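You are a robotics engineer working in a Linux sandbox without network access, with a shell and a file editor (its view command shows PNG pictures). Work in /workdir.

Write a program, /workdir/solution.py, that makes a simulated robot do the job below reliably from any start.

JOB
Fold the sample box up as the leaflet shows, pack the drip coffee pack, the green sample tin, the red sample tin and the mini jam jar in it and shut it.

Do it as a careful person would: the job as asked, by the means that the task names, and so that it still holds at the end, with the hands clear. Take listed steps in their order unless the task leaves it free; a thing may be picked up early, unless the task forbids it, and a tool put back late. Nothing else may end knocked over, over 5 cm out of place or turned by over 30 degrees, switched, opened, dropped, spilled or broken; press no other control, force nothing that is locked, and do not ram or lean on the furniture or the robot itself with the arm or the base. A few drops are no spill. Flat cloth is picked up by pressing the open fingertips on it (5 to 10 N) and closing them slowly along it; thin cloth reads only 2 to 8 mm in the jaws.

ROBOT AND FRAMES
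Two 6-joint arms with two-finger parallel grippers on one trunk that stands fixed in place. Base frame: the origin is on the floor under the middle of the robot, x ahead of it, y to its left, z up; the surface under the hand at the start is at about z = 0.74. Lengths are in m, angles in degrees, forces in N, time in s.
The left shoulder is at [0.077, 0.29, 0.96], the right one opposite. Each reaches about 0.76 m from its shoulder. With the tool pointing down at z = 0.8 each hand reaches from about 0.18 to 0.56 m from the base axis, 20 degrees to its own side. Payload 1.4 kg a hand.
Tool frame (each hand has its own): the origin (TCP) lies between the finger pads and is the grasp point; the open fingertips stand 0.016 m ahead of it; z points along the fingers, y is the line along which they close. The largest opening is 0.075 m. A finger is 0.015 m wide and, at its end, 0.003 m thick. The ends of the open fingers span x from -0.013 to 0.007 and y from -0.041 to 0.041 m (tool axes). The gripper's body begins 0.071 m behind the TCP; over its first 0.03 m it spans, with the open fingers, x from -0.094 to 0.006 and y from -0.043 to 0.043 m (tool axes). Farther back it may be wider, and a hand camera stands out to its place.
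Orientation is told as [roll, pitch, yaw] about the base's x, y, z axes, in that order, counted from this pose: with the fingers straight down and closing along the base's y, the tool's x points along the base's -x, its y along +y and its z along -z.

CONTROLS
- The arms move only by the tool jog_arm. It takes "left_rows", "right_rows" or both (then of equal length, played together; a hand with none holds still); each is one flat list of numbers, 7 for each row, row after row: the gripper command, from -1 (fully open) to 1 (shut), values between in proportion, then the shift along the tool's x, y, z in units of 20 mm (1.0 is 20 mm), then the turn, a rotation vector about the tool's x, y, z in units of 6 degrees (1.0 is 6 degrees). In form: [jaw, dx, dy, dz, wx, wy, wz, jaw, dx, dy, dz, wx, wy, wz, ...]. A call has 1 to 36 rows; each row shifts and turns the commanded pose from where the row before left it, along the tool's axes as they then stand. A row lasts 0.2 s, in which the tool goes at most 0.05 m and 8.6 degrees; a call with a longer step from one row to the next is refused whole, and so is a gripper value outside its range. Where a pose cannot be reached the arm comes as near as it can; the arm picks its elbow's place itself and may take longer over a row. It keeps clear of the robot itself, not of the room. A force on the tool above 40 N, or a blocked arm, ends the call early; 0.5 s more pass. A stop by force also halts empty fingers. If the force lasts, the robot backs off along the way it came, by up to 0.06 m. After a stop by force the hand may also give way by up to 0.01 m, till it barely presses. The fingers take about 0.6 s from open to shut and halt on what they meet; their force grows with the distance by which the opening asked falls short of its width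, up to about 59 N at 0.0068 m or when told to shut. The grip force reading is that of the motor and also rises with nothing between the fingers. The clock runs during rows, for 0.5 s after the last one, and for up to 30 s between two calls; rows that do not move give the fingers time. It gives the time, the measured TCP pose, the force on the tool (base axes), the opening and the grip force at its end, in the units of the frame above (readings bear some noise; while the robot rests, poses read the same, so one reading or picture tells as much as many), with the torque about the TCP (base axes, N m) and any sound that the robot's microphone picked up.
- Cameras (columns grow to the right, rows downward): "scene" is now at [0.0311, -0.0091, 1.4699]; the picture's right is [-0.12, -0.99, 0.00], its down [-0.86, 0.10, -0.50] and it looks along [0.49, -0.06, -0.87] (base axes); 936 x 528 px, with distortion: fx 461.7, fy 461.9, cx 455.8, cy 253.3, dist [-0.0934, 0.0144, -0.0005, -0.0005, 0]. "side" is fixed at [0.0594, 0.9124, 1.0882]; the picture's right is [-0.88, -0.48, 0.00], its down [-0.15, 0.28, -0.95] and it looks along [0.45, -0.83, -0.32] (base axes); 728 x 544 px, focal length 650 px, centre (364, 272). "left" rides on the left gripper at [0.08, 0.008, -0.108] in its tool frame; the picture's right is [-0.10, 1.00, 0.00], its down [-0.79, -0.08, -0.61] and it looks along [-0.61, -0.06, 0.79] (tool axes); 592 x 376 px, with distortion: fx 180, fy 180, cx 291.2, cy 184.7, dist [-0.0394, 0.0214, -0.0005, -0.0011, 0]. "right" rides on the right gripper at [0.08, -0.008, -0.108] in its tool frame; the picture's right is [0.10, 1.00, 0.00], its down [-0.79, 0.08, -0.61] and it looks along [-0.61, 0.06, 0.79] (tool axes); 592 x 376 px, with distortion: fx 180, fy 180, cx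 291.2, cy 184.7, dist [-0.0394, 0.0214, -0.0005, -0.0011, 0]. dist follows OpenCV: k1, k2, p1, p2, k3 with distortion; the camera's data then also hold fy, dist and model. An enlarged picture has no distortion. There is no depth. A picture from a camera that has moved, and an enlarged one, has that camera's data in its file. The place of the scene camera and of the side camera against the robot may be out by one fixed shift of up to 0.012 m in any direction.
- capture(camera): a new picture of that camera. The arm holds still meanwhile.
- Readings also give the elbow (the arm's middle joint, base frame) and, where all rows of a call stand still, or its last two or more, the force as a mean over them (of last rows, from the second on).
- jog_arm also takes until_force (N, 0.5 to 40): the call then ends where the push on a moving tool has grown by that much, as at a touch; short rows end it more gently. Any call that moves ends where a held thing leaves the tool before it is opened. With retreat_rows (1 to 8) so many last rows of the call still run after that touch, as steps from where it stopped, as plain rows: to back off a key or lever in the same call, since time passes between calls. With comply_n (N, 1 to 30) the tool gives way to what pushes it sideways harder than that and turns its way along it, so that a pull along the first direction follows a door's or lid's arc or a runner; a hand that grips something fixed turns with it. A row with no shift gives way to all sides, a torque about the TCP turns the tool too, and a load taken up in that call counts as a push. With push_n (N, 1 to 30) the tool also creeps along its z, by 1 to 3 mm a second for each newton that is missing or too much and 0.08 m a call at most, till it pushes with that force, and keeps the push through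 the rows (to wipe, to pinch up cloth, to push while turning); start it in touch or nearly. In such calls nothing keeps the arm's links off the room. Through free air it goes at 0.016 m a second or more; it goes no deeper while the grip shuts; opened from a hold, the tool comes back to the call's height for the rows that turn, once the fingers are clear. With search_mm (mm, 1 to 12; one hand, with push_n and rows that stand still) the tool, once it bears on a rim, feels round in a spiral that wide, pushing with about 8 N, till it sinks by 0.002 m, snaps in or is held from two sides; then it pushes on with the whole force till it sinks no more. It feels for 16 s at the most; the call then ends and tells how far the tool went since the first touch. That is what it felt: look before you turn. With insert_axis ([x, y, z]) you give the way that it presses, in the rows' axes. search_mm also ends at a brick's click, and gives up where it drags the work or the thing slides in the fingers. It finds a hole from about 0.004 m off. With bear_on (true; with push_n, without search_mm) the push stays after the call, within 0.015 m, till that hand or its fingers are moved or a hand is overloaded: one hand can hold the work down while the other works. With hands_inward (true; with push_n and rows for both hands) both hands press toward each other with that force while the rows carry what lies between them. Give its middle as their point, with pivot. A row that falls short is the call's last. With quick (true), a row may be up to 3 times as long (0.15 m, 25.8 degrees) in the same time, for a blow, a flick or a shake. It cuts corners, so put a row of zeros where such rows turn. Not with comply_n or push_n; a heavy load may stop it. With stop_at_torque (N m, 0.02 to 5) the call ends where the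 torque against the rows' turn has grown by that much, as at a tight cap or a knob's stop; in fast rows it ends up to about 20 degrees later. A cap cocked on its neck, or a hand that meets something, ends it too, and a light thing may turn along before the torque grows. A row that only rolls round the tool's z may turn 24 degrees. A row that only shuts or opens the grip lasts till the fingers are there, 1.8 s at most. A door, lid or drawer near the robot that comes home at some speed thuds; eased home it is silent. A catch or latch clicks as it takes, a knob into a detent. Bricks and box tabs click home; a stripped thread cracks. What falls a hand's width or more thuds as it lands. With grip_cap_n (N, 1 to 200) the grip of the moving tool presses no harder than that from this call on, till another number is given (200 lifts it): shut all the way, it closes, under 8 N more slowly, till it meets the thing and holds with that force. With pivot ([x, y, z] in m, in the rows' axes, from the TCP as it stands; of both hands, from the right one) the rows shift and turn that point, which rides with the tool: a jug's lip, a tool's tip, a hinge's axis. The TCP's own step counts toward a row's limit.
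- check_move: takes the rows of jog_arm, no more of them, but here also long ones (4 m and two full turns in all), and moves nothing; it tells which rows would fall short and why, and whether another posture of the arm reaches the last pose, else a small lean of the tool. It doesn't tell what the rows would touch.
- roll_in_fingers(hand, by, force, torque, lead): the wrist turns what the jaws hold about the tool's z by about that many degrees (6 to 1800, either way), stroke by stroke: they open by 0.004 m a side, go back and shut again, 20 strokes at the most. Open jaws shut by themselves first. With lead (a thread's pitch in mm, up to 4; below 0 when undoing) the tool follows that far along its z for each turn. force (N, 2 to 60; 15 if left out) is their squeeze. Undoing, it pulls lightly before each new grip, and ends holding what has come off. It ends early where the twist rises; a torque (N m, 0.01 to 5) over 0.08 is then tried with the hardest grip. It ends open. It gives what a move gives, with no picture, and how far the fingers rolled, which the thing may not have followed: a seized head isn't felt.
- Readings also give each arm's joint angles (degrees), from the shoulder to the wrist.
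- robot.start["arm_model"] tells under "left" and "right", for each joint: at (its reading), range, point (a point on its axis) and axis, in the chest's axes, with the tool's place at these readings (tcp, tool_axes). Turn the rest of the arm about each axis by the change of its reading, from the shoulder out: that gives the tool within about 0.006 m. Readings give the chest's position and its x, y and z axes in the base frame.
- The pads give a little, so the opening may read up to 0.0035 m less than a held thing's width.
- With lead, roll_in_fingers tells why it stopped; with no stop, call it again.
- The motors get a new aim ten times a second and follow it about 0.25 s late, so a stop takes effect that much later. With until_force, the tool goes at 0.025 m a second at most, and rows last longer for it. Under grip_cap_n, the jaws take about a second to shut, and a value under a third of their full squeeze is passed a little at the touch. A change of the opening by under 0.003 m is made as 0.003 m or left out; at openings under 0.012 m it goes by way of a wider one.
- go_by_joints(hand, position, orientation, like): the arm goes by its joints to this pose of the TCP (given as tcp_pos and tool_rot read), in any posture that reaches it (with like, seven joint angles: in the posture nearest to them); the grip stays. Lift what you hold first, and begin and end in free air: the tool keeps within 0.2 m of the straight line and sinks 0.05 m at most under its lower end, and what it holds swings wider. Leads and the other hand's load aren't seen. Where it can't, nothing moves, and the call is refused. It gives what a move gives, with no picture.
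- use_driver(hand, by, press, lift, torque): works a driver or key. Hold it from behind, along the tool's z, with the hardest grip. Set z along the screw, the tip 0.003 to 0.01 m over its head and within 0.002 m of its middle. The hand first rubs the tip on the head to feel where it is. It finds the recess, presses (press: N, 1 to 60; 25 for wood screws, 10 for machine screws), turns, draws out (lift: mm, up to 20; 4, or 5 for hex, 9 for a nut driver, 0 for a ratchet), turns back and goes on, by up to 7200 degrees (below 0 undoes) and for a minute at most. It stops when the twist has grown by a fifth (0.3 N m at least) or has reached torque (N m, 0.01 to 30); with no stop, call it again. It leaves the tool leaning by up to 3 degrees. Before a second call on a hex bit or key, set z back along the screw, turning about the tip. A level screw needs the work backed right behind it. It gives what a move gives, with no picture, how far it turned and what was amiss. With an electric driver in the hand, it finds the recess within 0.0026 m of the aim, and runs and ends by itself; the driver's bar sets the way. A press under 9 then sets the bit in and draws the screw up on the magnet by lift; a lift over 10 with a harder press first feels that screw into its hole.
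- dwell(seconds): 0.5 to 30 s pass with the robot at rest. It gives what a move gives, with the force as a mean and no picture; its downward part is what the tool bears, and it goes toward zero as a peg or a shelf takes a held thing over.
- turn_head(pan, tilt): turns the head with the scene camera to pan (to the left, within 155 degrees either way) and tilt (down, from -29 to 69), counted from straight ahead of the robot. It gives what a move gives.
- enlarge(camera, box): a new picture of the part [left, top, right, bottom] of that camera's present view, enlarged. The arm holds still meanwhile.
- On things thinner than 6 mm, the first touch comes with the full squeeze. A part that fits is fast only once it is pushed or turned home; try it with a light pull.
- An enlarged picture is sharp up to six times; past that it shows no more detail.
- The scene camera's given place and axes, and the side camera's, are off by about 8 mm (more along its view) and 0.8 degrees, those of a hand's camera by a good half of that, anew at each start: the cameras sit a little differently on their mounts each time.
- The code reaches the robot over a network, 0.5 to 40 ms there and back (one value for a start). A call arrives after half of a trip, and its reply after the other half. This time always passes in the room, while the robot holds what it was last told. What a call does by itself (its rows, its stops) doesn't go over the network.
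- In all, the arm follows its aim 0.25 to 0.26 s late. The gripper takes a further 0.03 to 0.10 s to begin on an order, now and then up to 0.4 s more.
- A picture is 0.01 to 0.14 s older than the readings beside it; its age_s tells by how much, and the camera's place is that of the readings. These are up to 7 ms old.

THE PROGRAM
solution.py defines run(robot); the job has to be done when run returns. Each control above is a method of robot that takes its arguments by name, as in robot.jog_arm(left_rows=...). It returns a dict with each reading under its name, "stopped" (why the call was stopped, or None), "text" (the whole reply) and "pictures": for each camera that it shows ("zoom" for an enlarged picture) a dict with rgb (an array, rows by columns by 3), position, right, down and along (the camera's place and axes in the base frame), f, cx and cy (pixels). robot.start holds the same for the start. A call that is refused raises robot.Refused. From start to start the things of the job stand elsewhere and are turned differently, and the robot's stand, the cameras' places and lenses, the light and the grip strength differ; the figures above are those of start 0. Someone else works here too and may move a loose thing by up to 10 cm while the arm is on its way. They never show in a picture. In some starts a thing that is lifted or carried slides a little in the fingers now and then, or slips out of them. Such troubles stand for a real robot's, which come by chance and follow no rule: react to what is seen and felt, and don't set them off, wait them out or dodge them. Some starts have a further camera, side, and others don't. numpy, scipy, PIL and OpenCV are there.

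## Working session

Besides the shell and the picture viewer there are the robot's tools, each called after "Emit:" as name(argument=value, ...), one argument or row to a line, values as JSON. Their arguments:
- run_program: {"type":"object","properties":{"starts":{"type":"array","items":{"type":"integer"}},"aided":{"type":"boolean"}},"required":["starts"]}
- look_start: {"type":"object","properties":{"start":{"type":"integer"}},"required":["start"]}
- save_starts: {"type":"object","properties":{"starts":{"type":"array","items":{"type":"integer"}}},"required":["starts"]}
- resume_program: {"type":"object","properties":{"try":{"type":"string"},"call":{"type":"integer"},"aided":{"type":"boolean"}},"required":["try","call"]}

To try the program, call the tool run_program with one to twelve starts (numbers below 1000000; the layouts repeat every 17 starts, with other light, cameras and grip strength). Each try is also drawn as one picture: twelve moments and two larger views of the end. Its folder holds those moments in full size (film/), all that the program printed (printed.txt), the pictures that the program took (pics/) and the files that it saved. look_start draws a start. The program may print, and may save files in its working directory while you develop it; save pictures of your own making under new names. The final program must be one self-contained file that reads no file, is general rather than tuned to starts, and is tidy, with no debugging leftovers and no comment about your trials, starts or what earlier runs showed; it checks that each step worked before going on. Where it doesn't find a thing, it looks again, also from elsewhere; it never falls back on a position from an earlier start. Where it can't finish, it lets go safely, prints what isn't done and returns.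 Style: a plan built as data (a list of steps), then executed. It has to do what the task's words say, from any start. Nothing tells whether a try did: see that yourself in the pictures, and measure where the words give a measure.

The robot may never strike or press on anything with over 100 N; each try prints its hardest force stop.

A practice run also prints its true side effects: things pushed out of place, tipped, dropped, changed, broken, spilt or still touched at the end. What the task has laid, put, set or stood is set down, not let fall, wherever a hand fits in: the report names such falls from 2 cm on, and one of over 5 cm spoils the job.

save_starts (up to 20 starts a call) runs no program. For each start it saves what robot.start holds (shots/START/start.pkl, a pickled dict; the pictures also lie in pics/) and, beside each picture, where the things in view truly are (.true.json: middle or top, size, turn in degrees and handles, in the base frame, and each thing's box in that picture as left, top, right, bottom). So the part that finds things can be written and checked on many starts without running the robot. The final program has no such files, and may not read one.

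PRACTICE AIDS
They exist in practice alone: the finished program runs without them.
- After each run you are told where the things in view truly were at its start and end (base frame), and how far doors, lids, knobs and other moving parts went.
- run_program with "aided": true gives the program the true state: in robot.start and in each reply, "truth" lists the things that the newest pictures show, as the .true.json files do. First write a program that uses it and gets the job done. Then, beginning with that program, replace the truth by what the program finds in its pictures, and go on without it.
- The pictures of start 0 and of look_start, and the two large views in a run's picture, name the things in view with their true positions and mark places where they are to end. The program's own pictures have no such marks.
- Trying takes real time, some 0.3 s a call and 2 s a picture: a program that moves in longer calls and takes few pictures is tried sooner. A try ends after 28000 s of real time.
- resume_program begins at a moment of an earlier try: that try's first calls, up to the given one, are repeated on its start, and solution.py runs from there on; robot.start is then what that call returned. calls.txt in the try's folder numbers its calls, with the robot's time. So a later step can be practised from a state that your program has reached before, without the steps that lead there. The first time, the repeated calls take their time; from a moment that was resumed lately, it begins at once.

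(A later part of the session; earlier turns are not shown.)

View /workdir/m0.png

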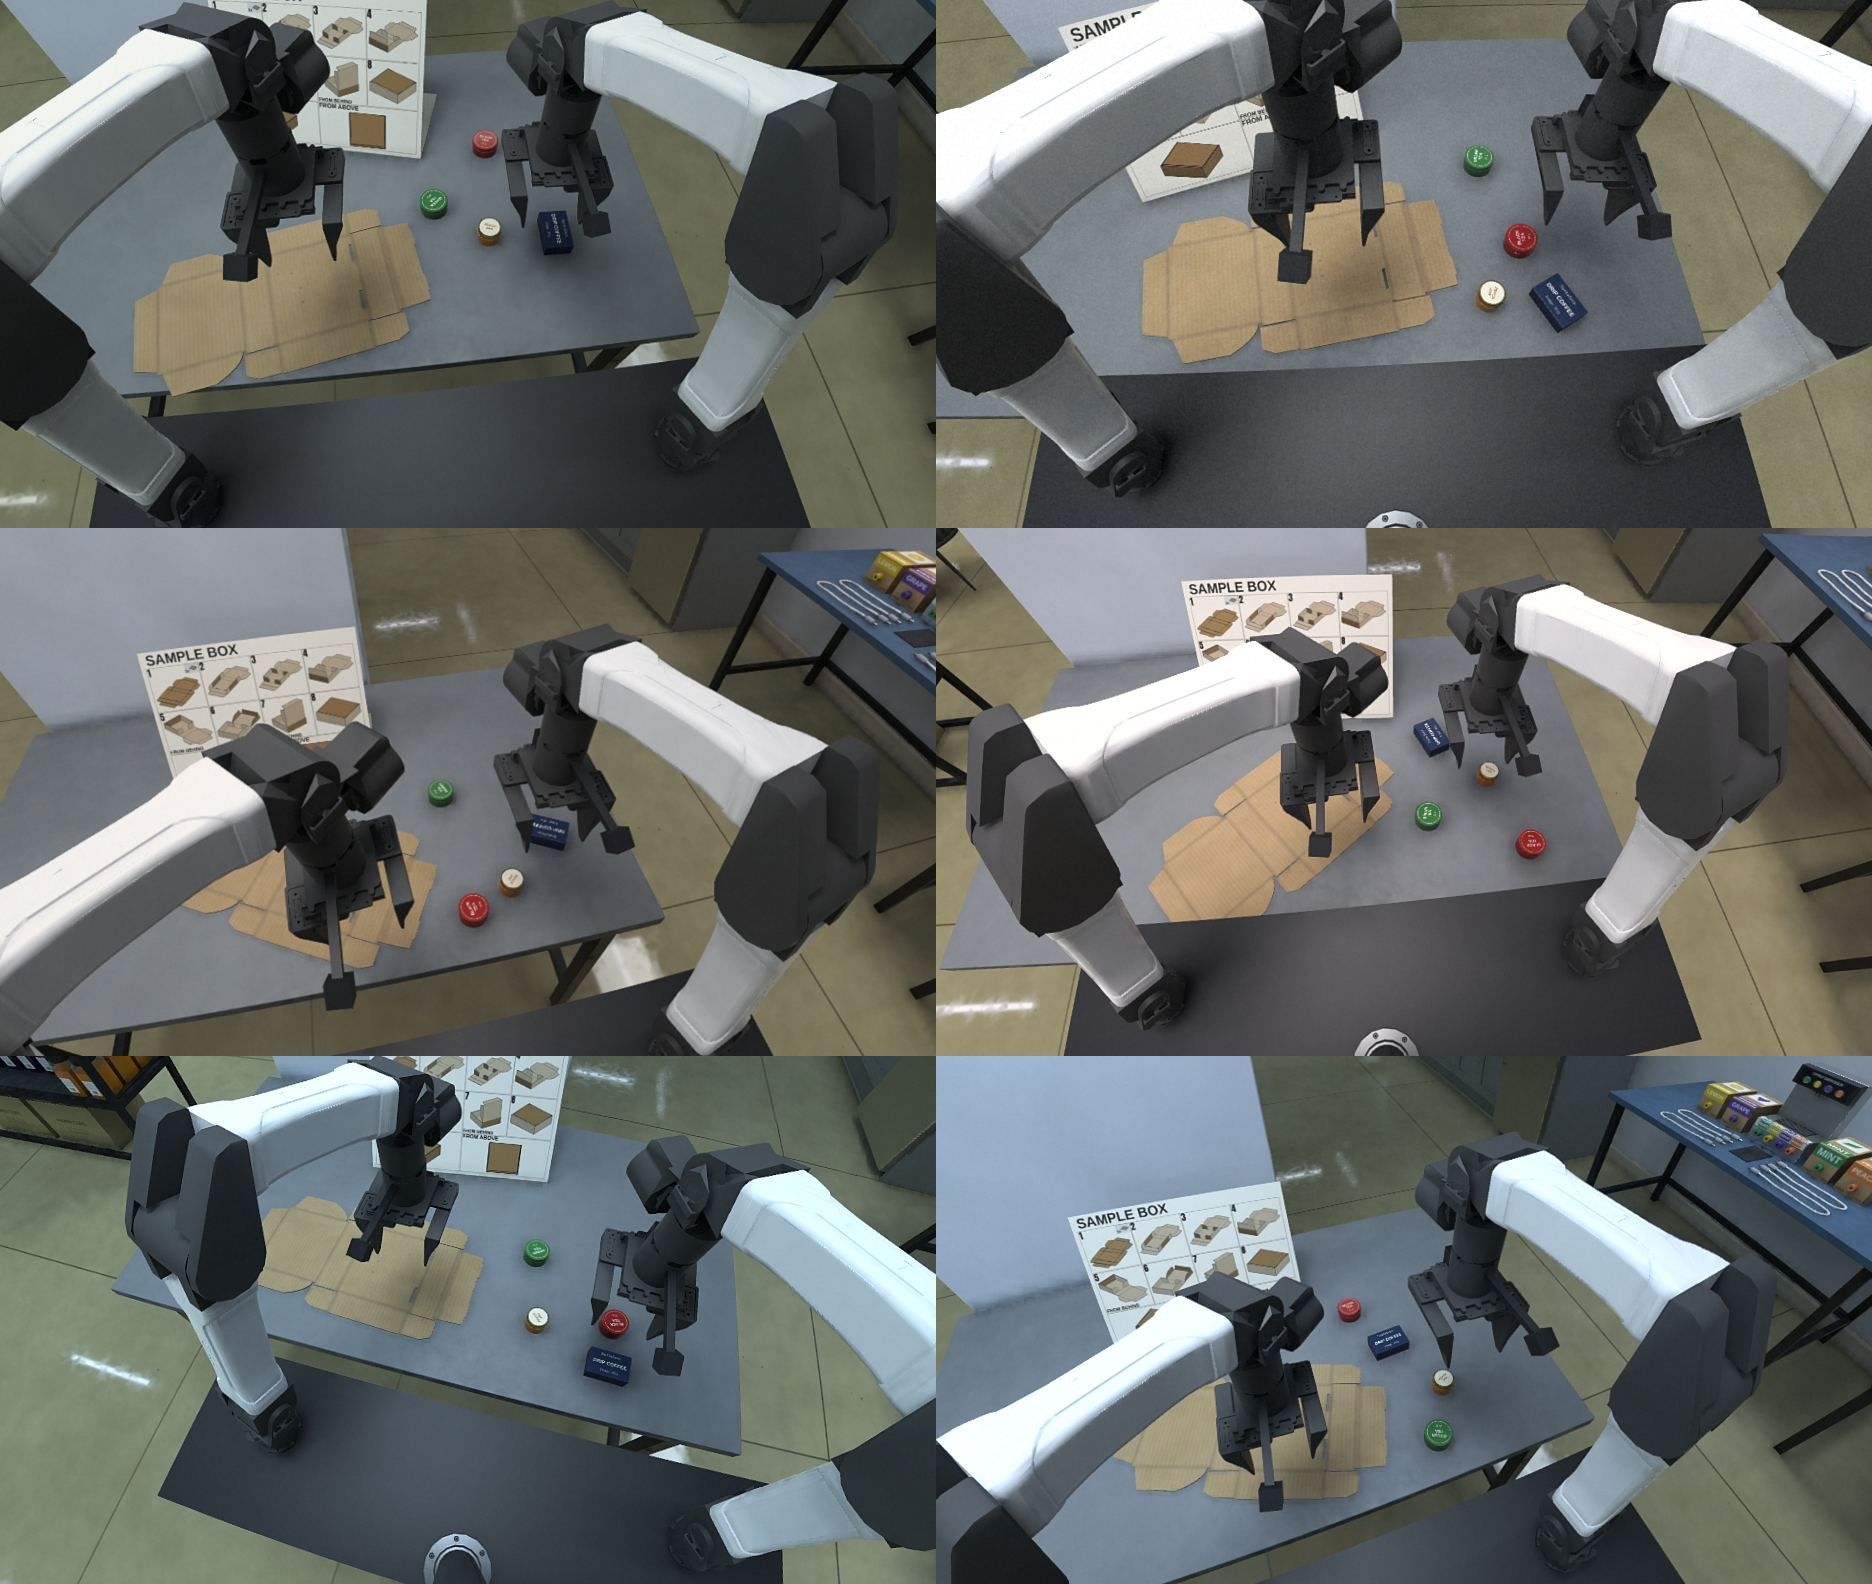

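View /workdir/m1.png

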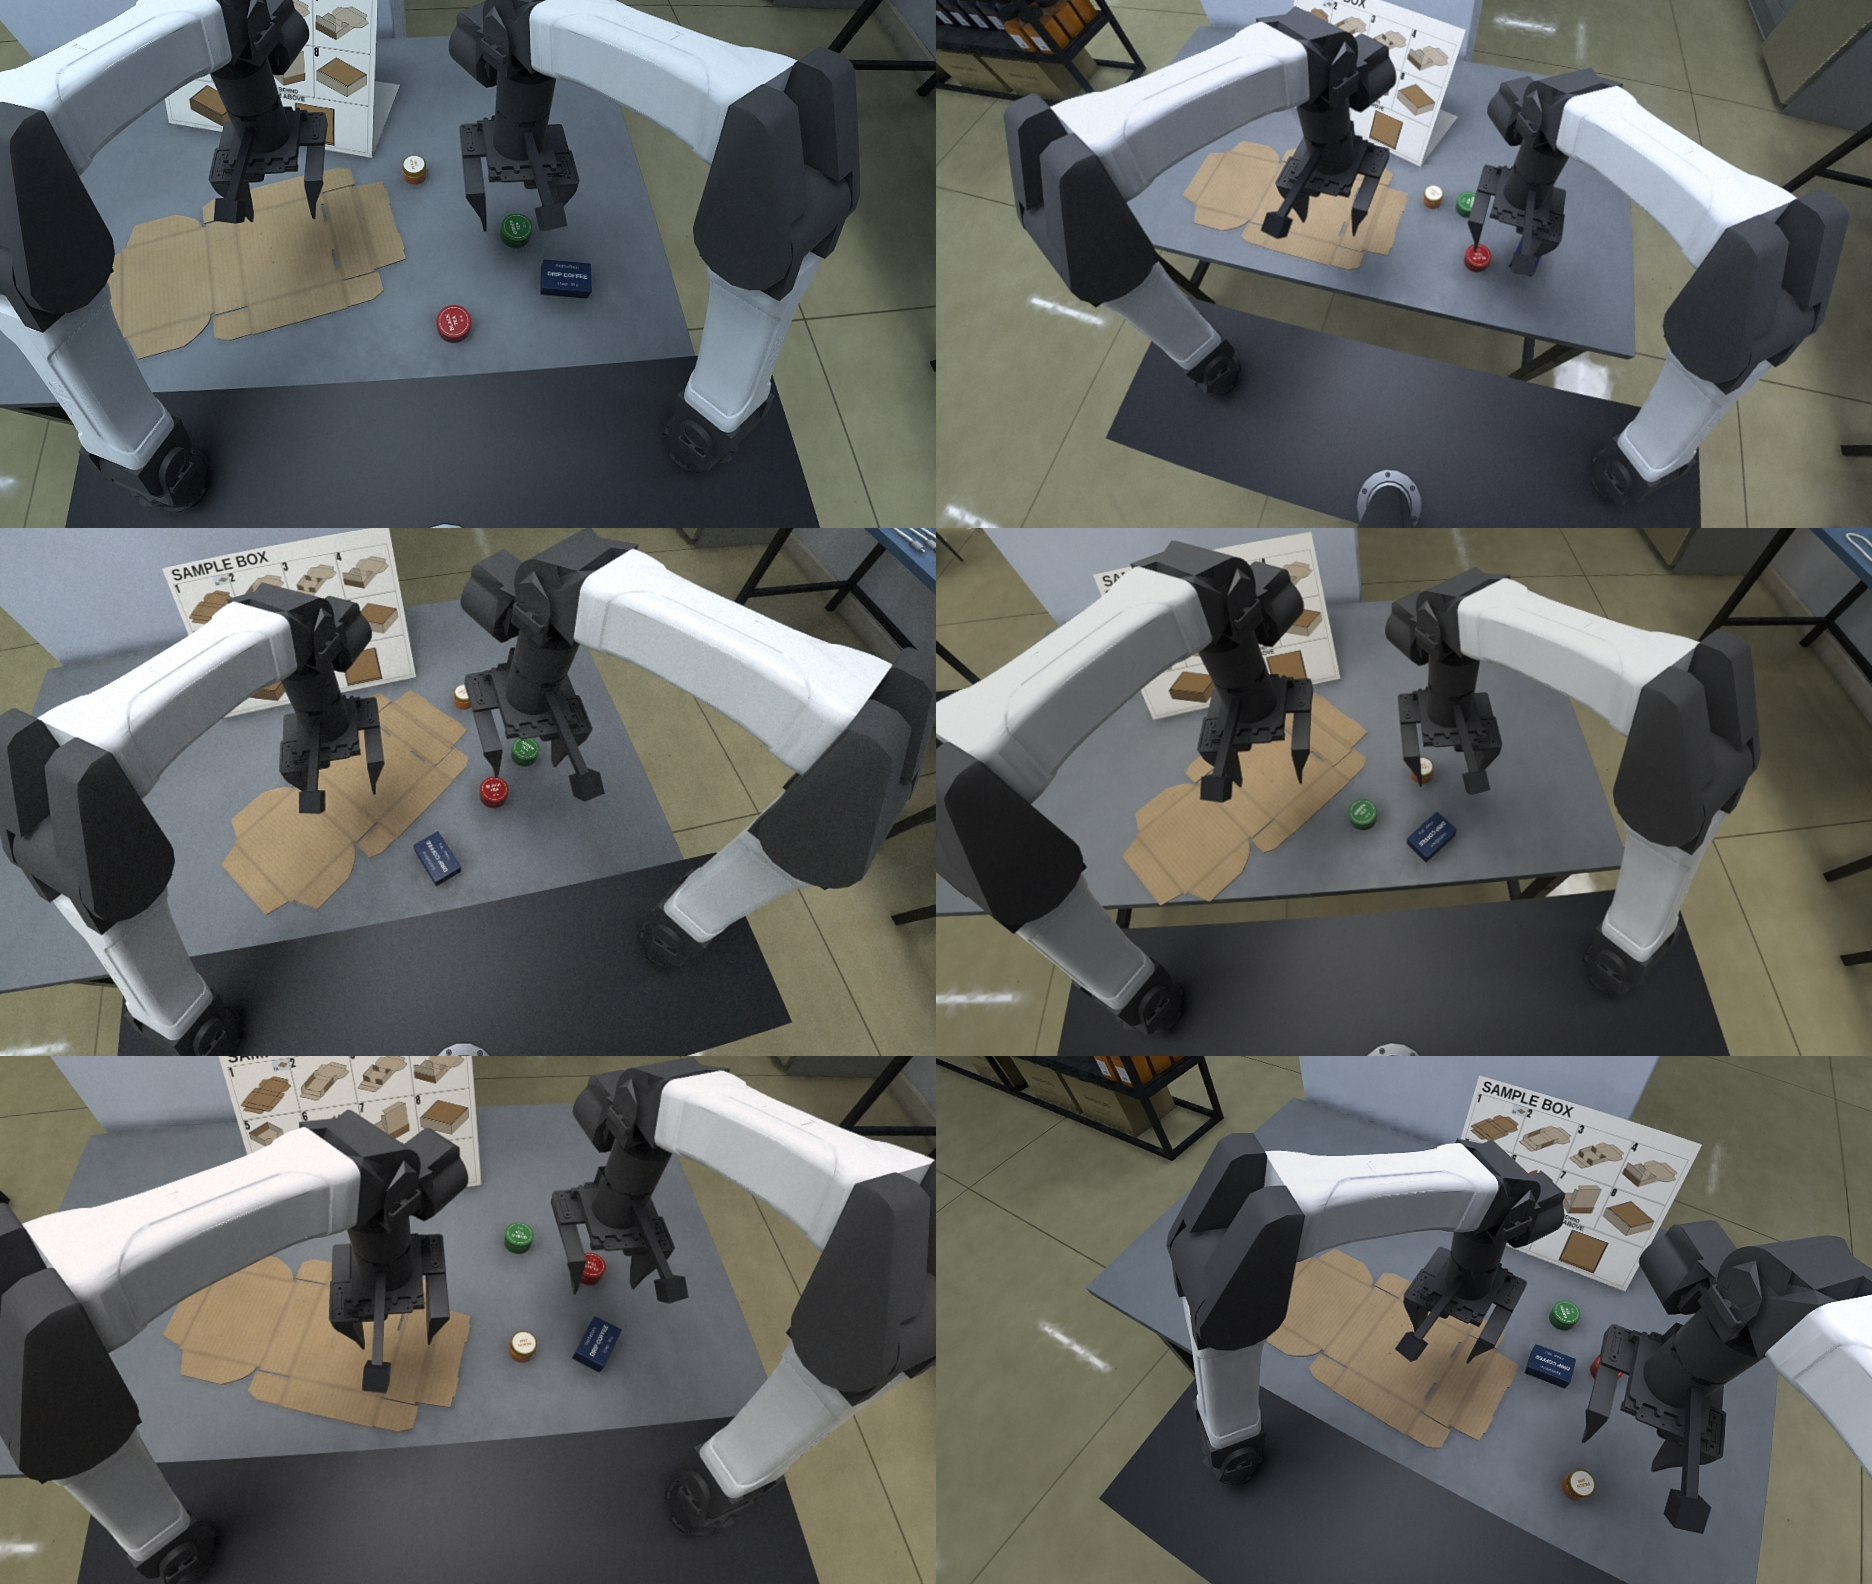

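View /workdir/m2.png

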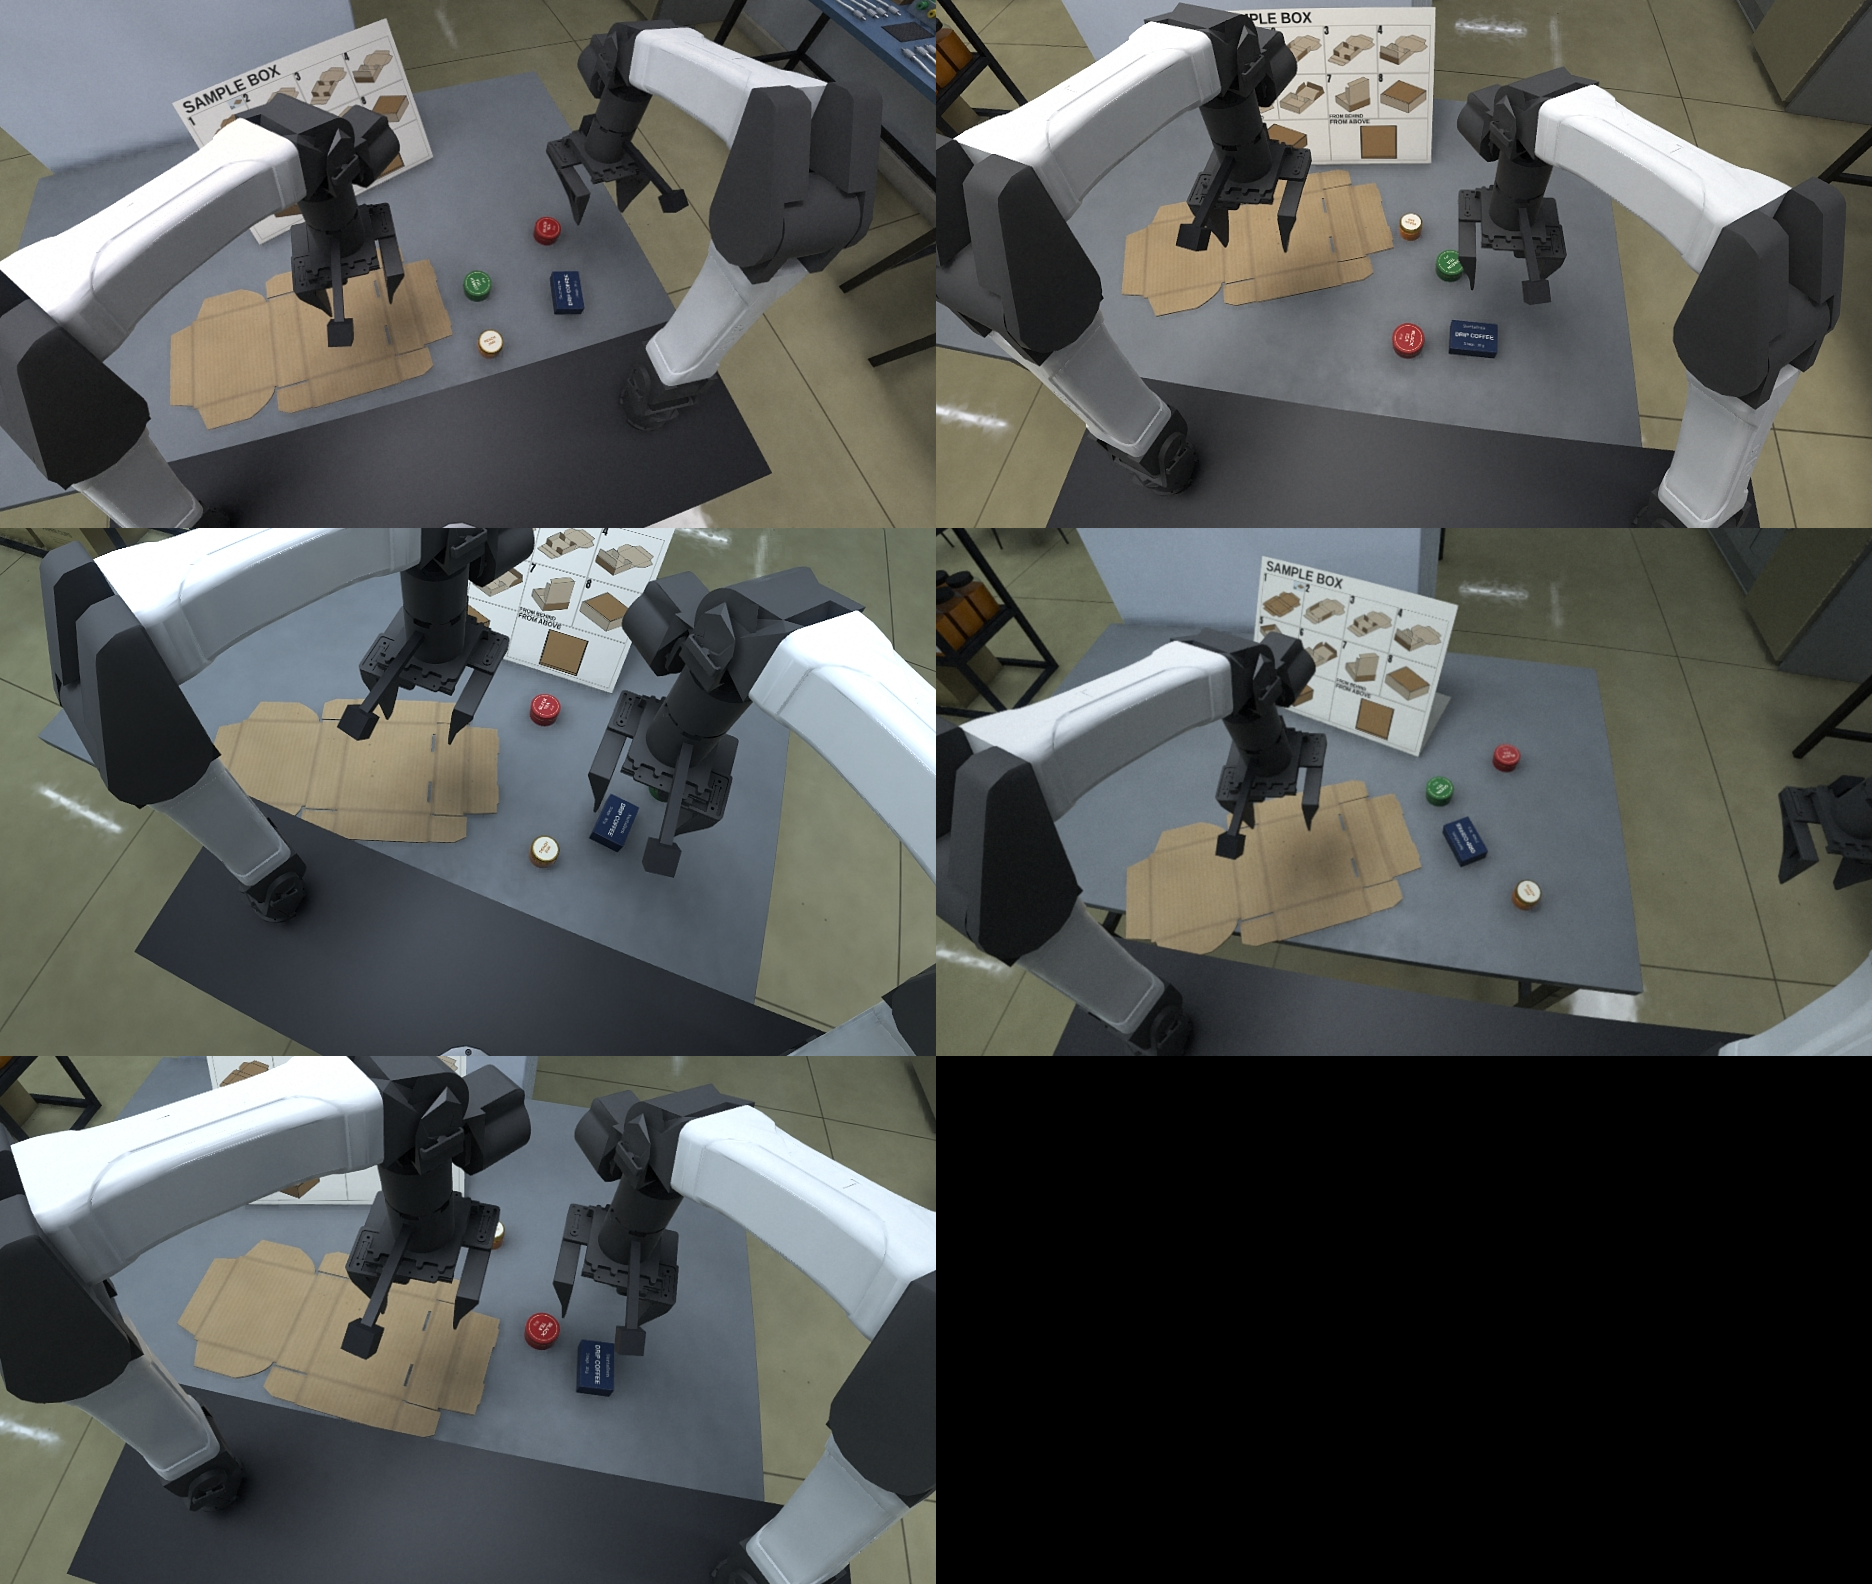

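```bash
cd /workdir; cat > solution.py <<'E'
import numpy as np, json, time
from PIL import Image
def run(robot):
    print(json.dumps(robot.start.get('truth'))[:300])
    r=robot.enlarge(camera='side', box=[0,100,330,330]); print(r['text'], list(r['pictures']))
    r=robot.enlarge(camera='side', box=[10,130,130,220])
    r=robot.enlarge(camera='side', box=[130,120,270,210])
    r=robot.enlarge(camera='side', box=[40,180,190,270])
    r=robot.enlarge(camera='side', box=[170,170,320,290])
    r=robot.jog_arm(left_rows=[-1,0.3,1.8,-0.2,0,0,0]*12, right_rows=[-1,0.3,-1,-0.2,0,0,0]*12)
    print(r['text'], list(r['pictures']), list(r))
    r=robot.turn_head(pan=12,tilt=52)
    print(r['text'], list(r['pictures']))
    r=robot.capture(camera='scene')
    print(json.dumps(r.get('truth')))
    r=robot.enlarge(camera='scene', box=[300,0,650,230])
    r=robot.enlarge(camera='scene', box=[250,230,650,500])
    print({k:v for k,v in r['pictures']['zoom'].items() if k!='rgb'}, r['pictures']['zoom']['rgb'].shape)
E
```

```text
(no output)
```

Emit:
run_program(
  starts=[0],
  aided=true,
)

```text
start 0: the program ran to its end; ended at 4 s after 10 calls; force stops 0; side effects: none; picture: runs/002_start0/film.png
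truly, at the start (base frame, m): sample box middle [0.388, 0.19, 0.741], turned 11.0 degrees; drip coffee pack middle [0.442, -0.24, 0.754], turned 178.0 degrees; sample box inside top [0.388, 0.192, 0.743], turned 11.0 degrees; sample tin middle [0.529, -0.028, 0.754], turned 130.0 degrees; sample tin middle [0.666, -0.145, 0.754], turned -112.0 degrees; mini jam jar middle [0.455, -0.121, 0.757], turned -110.0 degrees; sample box left side middle [0.279, 0.17, 0.741], turned to 0.0 degrees (shut 90.0, open 0.0); sample box left front ear middle [0.298, 0.067, 0.741], turned to -0.0 degrees (shut 90.0, open 0.0); sample box front wall middle [0.408, 0.088, 0.741], turned to -0.0 degrees (shut 90.0, open 0.0); sample box wall top middle [0.413, 0.06, 0.741], turned to -0.0 degrees (shut 90.0, open 0.0); sample box left back ear middle [0.26, 0.272, 0.741], turned to 0.0 degrees (shut 90.0, open 0.0); sample box inner wall middle [0.418, 0.033, 0.741], turned to 0.0 degrees (shut 90.0, open 0.0); sample box back wall middle [0.369, 0.293, 0.741], turned to -0.0 degrees (shut 90.0, open 0.0); sample box right side middle [0.498, 0.211, 0.741], turned to 0.0 degrees (shut 90.0, open 0.0); sample box right front ear middle [0.517, 0.108, 0.741], turned to -0.0 degrees (shut 90.0, open 0.0); sample box left lid wing middle [0.251, 0.375, 0.741], turned to 0.0 degrees (shut 90.0, open 0.0)
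truly, at the end (base frame, m): sample box middle [0.388, 0.19, 0.741], turned 11.0 degrees; drip coffee pack middle [0.442, -0.24, 0.754], turned 178.0 degrees; sample box inside top [0.388, 0.192, 0.743], turned 11.0 degrees; sample tin middle [0.529, -0.028, 0.754], turned 130.0 degrees; sample tin middle [0.666, -0.145, 0.754], turned -112.0 degrees; mini jam jar middle [0.455, -0.121, 0.757], turned -110.0 degrees; sample box lid flap middle [0.333, 0.483, 0.741], turned to 0.0 degrees (shut 90.0, open 0.0); sample box left lid wing middle [0.251, 0.375, 0.741], turned to 0.0 degrees (shut 90.0, open 0.0); sample box lid middle [0.351, 0.39, 0.741], turned to 0.0 degrees (shut 90.0, open 0.0); sample box left back ear middle [0.26, 0.272, 0.741], turned to 0.0 degrees (shut 90.0, open 0.0); sample box right lid wing middle [0.45, 0.412, 0.741], turned to 0.0 degrees (shut 90.0, open 0.0); sample box back wall middle [0.369, 0.293, 0.741], turned to -0.0 degrees (shut 90.0, open 0.0); sample box right back ear middle [0.479, 0.313, 0.741], turned to 0.0 degrees (shut 90.0, open 0.0); sample box left side middle [0.279, 0.17, 0.741], turned to 0.0 degrees (shut 90.0, open 0.0)
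truly, parts that move: sample box left side turns from 90 (shut) to 0 (open) degrees: 0 at the start, 0 to 0 on the way, 0 at the end; sample box left front ear turns from 90 (shut) to 0 (open) degrees: -0 at the start, -0 to -0 on the way, -0 at the end; sample box front wall turns from 90 (shut) to 0 (open) degrees: -0 at the start, -0 to -0 on the way, -0 at the end; sample box wall top turns from 90 (shut) to 0 (open) degrees: -0 at the start, -0 to -0 on the way, -0 at the end; sample box left back ear turns from 90 (shut) to 0 (open) degrees: 0 at the start, 0 to 0 on the way, 0 at the end; sample box inner wall turns from 90 (shut) to 0 (open) degrees: 0 at the start, 0 to 0 on the way, 0 at the end; sample box back wall turns from 90 (shut) to 0 (open) degrees: -0 at the start, -0 to -0 on the way, -0 at the end; sample box right side turns from 90 (shut) to 0 (open) degrees: 0 at the start, 0 to 0 on the way, 0 at the end
0.076, 0.05, 0.028], "yaw": 178.0, "tilt": 0, "foot_top_z": [0.74, 0.768]}, {"name": "sample box inside", "top": [0.388, 0.192, 0.743], "size": [0.146, 0.121], "yaw": 11.0}, {"name": "sample tin", "centre": [0.529, -0.028, 0.754], "size": [0.052, 0.052, 0.029], "yaw": 130.0, "tilt": 0, "foot_top_z": [0.74, 0.769]}, {"name": "sample tin", "centre": [0.666, -0.145, 0.754], "size": [0.052, 0.052, 0.029], "yaw": -112.0, "tilt": 0, "foot_top_z": [0.74, 0.769]}, {"name": "mini jam jar", "centre": [0.455, -0.121, 0.757], "size": [0.043, 0.043, 0.034], "yaw": -110.0, "tilt": 0, "foot_top_z": [0.74, 0.774]}, {"name": "sample box lid flap", "centre": [0.333, 0.483, 0.741], "handles": [[0.331, 0.496, 0.741]], "moves": "turns", "axis": [0.98, 0.19, 0.0], "pivot": [0.337, 0.463, 0.741], "now": 0.0, "shut_open": [90.0, 0.0]}, {"name": "sample box left lid wing",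 "centre": [0.251, 0.375, 0.741], "handles": [[0.234, 0.383, 0.741]], "moves": "turns", "axis": [-0.19, 0.98, 0.0], "pivot": [0.27, 0.375, 0.741], "now": 0.0, "shut_open": [90.0, 0.0]}, {"name": "sample box lid", "centre": [0.351, 0.39, 0.741], "moves": "turns", "axis": [0.98, 0.19, 0.0], "pivot": [0.365, 0.317, 0.741], "now": 0.0, "shut_open": [90.0, 0.0]}, {"name": "sample box left back ear", "centre": [0.26, 0.272, 0.741], "handles": [[0.266, 0.295, 0.741]], "moves": "turns", "axis": [0.98, 0.19, 0.0], "pivot": [0.264, 0.244, 0.741], "now": 0.0, "shut_open": [90.0, 0.0]}, {"name": "sample box right lid wing", "centre": [0.45, 0.412, 0.741], "handles": [[0.462, 0.426, 0.741]], "moves": "turns", "axis": [0.19, -0.98, 0.0], "pivot": [0.431, 0.405, 0.741], "now": 0.0, "shut_open": [90.0, 0.0]}, {"name": "sample box back wall", "centre": [0.369, 0.293, 0.741], "moves": "turns", "axis": [0.98, 0.19, 0.0], "pivot": [0.374, 0.268, 0.741], "now": -0.0, "shut_open": [90.0, 0.0]}, {"name": "sample box right back ear", "centre": [0.479, 0.313, 0.741], "handles": [[0.471, 0.333, 0.741]], "moves": "turns", "axis": [0.98, 0.19, 0.0], "pivot": [0.485, 0.286, 0.741], "now": 0.0, "shut_open": [90.0, 0.0]}, {"name": "sample box left side", "centre": [0.279, 0.17, 0.741], "moves": "turns", "axis": [-0.19, 0.98, 0.0], "pivot": [0.303, 0.174, 0.741], "now": 0.0, "shut_open": [90.0, 0.0]}]
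{'position': array([0.0409, 0.0184, 1.4816]), 'right': array([ 0.2062, -0.9785,  0.    ]), 'down': array([-0.7721, -0.1627, -0.6143]), 'along': array([ 0.6011,  0.1267, -0.789 ]), 'f': 860.2, 'cx': 479.2, 'cy': 44.0, 'age_s': 0.037} (526, 936, 3)
```

```bash
cd /workdir; ls -R runs/002_start0; cat runs/002_start0/calls.txt; cut -c1-600 runs/002_start0/printed.txt
```

```text
runs/002_start0:
calls.txt
film
film.png
pics
printed.txt
solution.py

runs/002_start0/film:
00_0s.png
01_0s.png
02_0s.png
03_4s.png
04_4s.png
05_4s.png
06_4s.png
07_4s.png
08_4s.png
09_4s.png
10_4s.png
11_4s.png

runs/002_start0/pics:
000_left.json
000_left.png
000_right.json
000_right.png
000_scene.json
000_scene.png
000_side.json
000_side.png
001_zoom.json
001_zoom.png
002_zoom.json
002_zoom.png
003_zoom.json
003_zoom.png
004_zoom.json
004_zoom.png
005_zoom.json
005_zoom.png
008_scene.json
008_scene.png
009_zoom.json
009_zoom.png
010_zoom.json
010_zoom.png
1 0.1 s enlarge
2 0.1 s enlarge
3 0.1 s enlarge
4 0.1 s enlarge
5 0.2 s enlarge
6 2.7 s jog_arm
7 4.0 s turn_head
8 4.0 s capture
9 4.0 s enlarge
10 4.0 s enlarge
[{"name": "sample box", "centre": [0.388, 0.19, 0.741], "size": [0.173, 0.158, 0.003], "yaw": 11.0, "tilt": 0, "foot_top_z": [0.74, 0.743]}, {"name": "drip coffee pack", "centre": [0.442, -0.24, 0.754], "size": [0.076, 0.05, 0.028], "yaw": 178.0, "tilt": 0, "foot_top_z": [0.74, 0.768]}, {"name": "sa
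2.21 times; it has an f, cx and cy of its own ['zoom']
time_s: 2.7
left_tcp_pos: [0.2501, 0.4711, 1.0333]
left_tool_rot: [0.5, 0.3, -0.4]
left_wrist_force: [0.5, 1.1, 0.4]
left_ft_torque: [0.02, -0.01, -0.01]
left_opening: 0.0749
left_grasp_force: 0.0
left_joint angles: [-35.8, 4.9, 0.0, 87.4, 87.7, 90.6, -36.1]
left_elbow: [0.0939, 0.3252, 1.2229]
left hand out of reach, approached as far as the arm can: row 10 (row 10: joint 4 at its end (1 is at the shoulder); short by 0.025 m and 0.0 degrees)
right_tcp_pos: [0.2918, -0.3798, 0.9899]
right_tool_rot: [0.0, 0.5, 0.1]
right_wrist_force: [-1.6, 0.8, -2.3]
right_ft_torque: [0.0, -0.04, -0.04]
right_opening: 0.0749
right_grasp_force: 0.0
right_joint angles: [-16.0, 3.8, 0.0, 98.6, 78.2, 90.2, -16.1]
right_elbow: [0.096, -0.31, 1.2231]
left joints allow a turn about the tool's z of: [80.0, -160.0]
right joints allow a turn about the tool's z of: [140.0, -100.0]
chest position: [-0.0001, 0.0002, 0.96]
chest axes: [[1.0, 0.0, 0.0], [0.0, 1.0, 0.0], [0.0, 0.0, 1.0]]
head pan, tilt: [-6.8, 60.1] [] ['stopped', 'text', 'time_s', 'left_tcp_pos', 'left_tool_rot', 'left_wrist_force', 'left_ft_torque', 'left_opening', 'left_grasp_force', 'left_joint angles', 'left_elbow', 'left hand out of reach, approached as far as the arm can', 'right_tcp_pos', 'right_tool_rot', 'right_wrist_force', 'right_ft_torque', 'right_opening', 'right_grasp_force', 'right_joint angles', 'right_elbow', "left joints allow a turn about the tool's z of", "right joints allow a turn about the tool's z of", 'chest position', 'chest axes', 'head pan, tilt', 'truth', 'pictures']
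time_s: 4.0
left_tcp_pos: [0.2497, 0.4714, 1.0333]
left_tool_rot: [0.5, 0.3, -0.2]
left_wrist_force: [-0.2, -0.3, -0.7]
left_ft_torque: [0.06, 0.01, 0.02]
left_opening: 0.0749
left_grasp_force: 0.1
left_joint angles: [-35.9, 4.9, 0.0, 87.4, 87.7, 90.6, -36.2]
left_elbow: [0.0939, 0.3252, 1.2229]
right_tcp_pos: [0.2919, -0.3799, 0.9898]
right_tool_rot: [-0.1, 0.5, 0.0]
right_wrist_force: [-1.3, -0.4, -1.1]
right_ft_torque: [-0.03, 0.0, -0.02]
right_opening: 0.0749
right_grasp_force: 0.0
right_joint angles: [-16.0, 3.7, 0.0, 98.6, 78.1, 90.2, -16.1]
right_elbow: [0.096, -0.31, 1.2231]
chest position: [-0.0001, 0.0002, 0.96]
chest axes: [[1.0, 0.0, 0.0], [0.0, 1.0, 0.0], [0.0, 0.0, 1.0]]
head pan, tilt: [11.9, 52.1] []
[{"name": "sample box", "centre": [0.388, 0.19, 0.741], "size": [0.173, 0.158, 0.003], "yaw": 11.0, "tilt": 0, "foot_top_z": [0.74, 0.743]}, {"name": "drip coffee pack", "centre": [0.442, -0.24, 0.754], "size": [0.076, 0.05, 0.028], "yaw": 178.0, "tilt": 0, "foot_top_z": [0.74, 0.768]}, {"name": "sample box inside", "top": [0.388, 0.192, 0.743], "size": [0.146, 0.121], "yaw": 11.0}, {"name": "sample tin", "centre": [0.529, -0.028, 0.754], "size": [0.052, 0.052, 0.029], "yaw": 130.0, "tilt": 0, "foot_top_z": [0.74, 0.769]}, {"name": "sample tin", "centre": [0.666, -0.145, 0.754], "size": [0.052
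{'position': array([0.0409, 0.0184, 1.4816]), 'right': array([ 0.2062, -0.9785,  0.    ]), 'down': array([-0.7721, -0.1627, -0.6143]), 'along': array([ 0.6011,  0.1267, -0.789 ]), 'f': 860.2, 'cx': 479.2, 'cy': 44.0, 'age_s': 0.037} (526, 936, 3)
```

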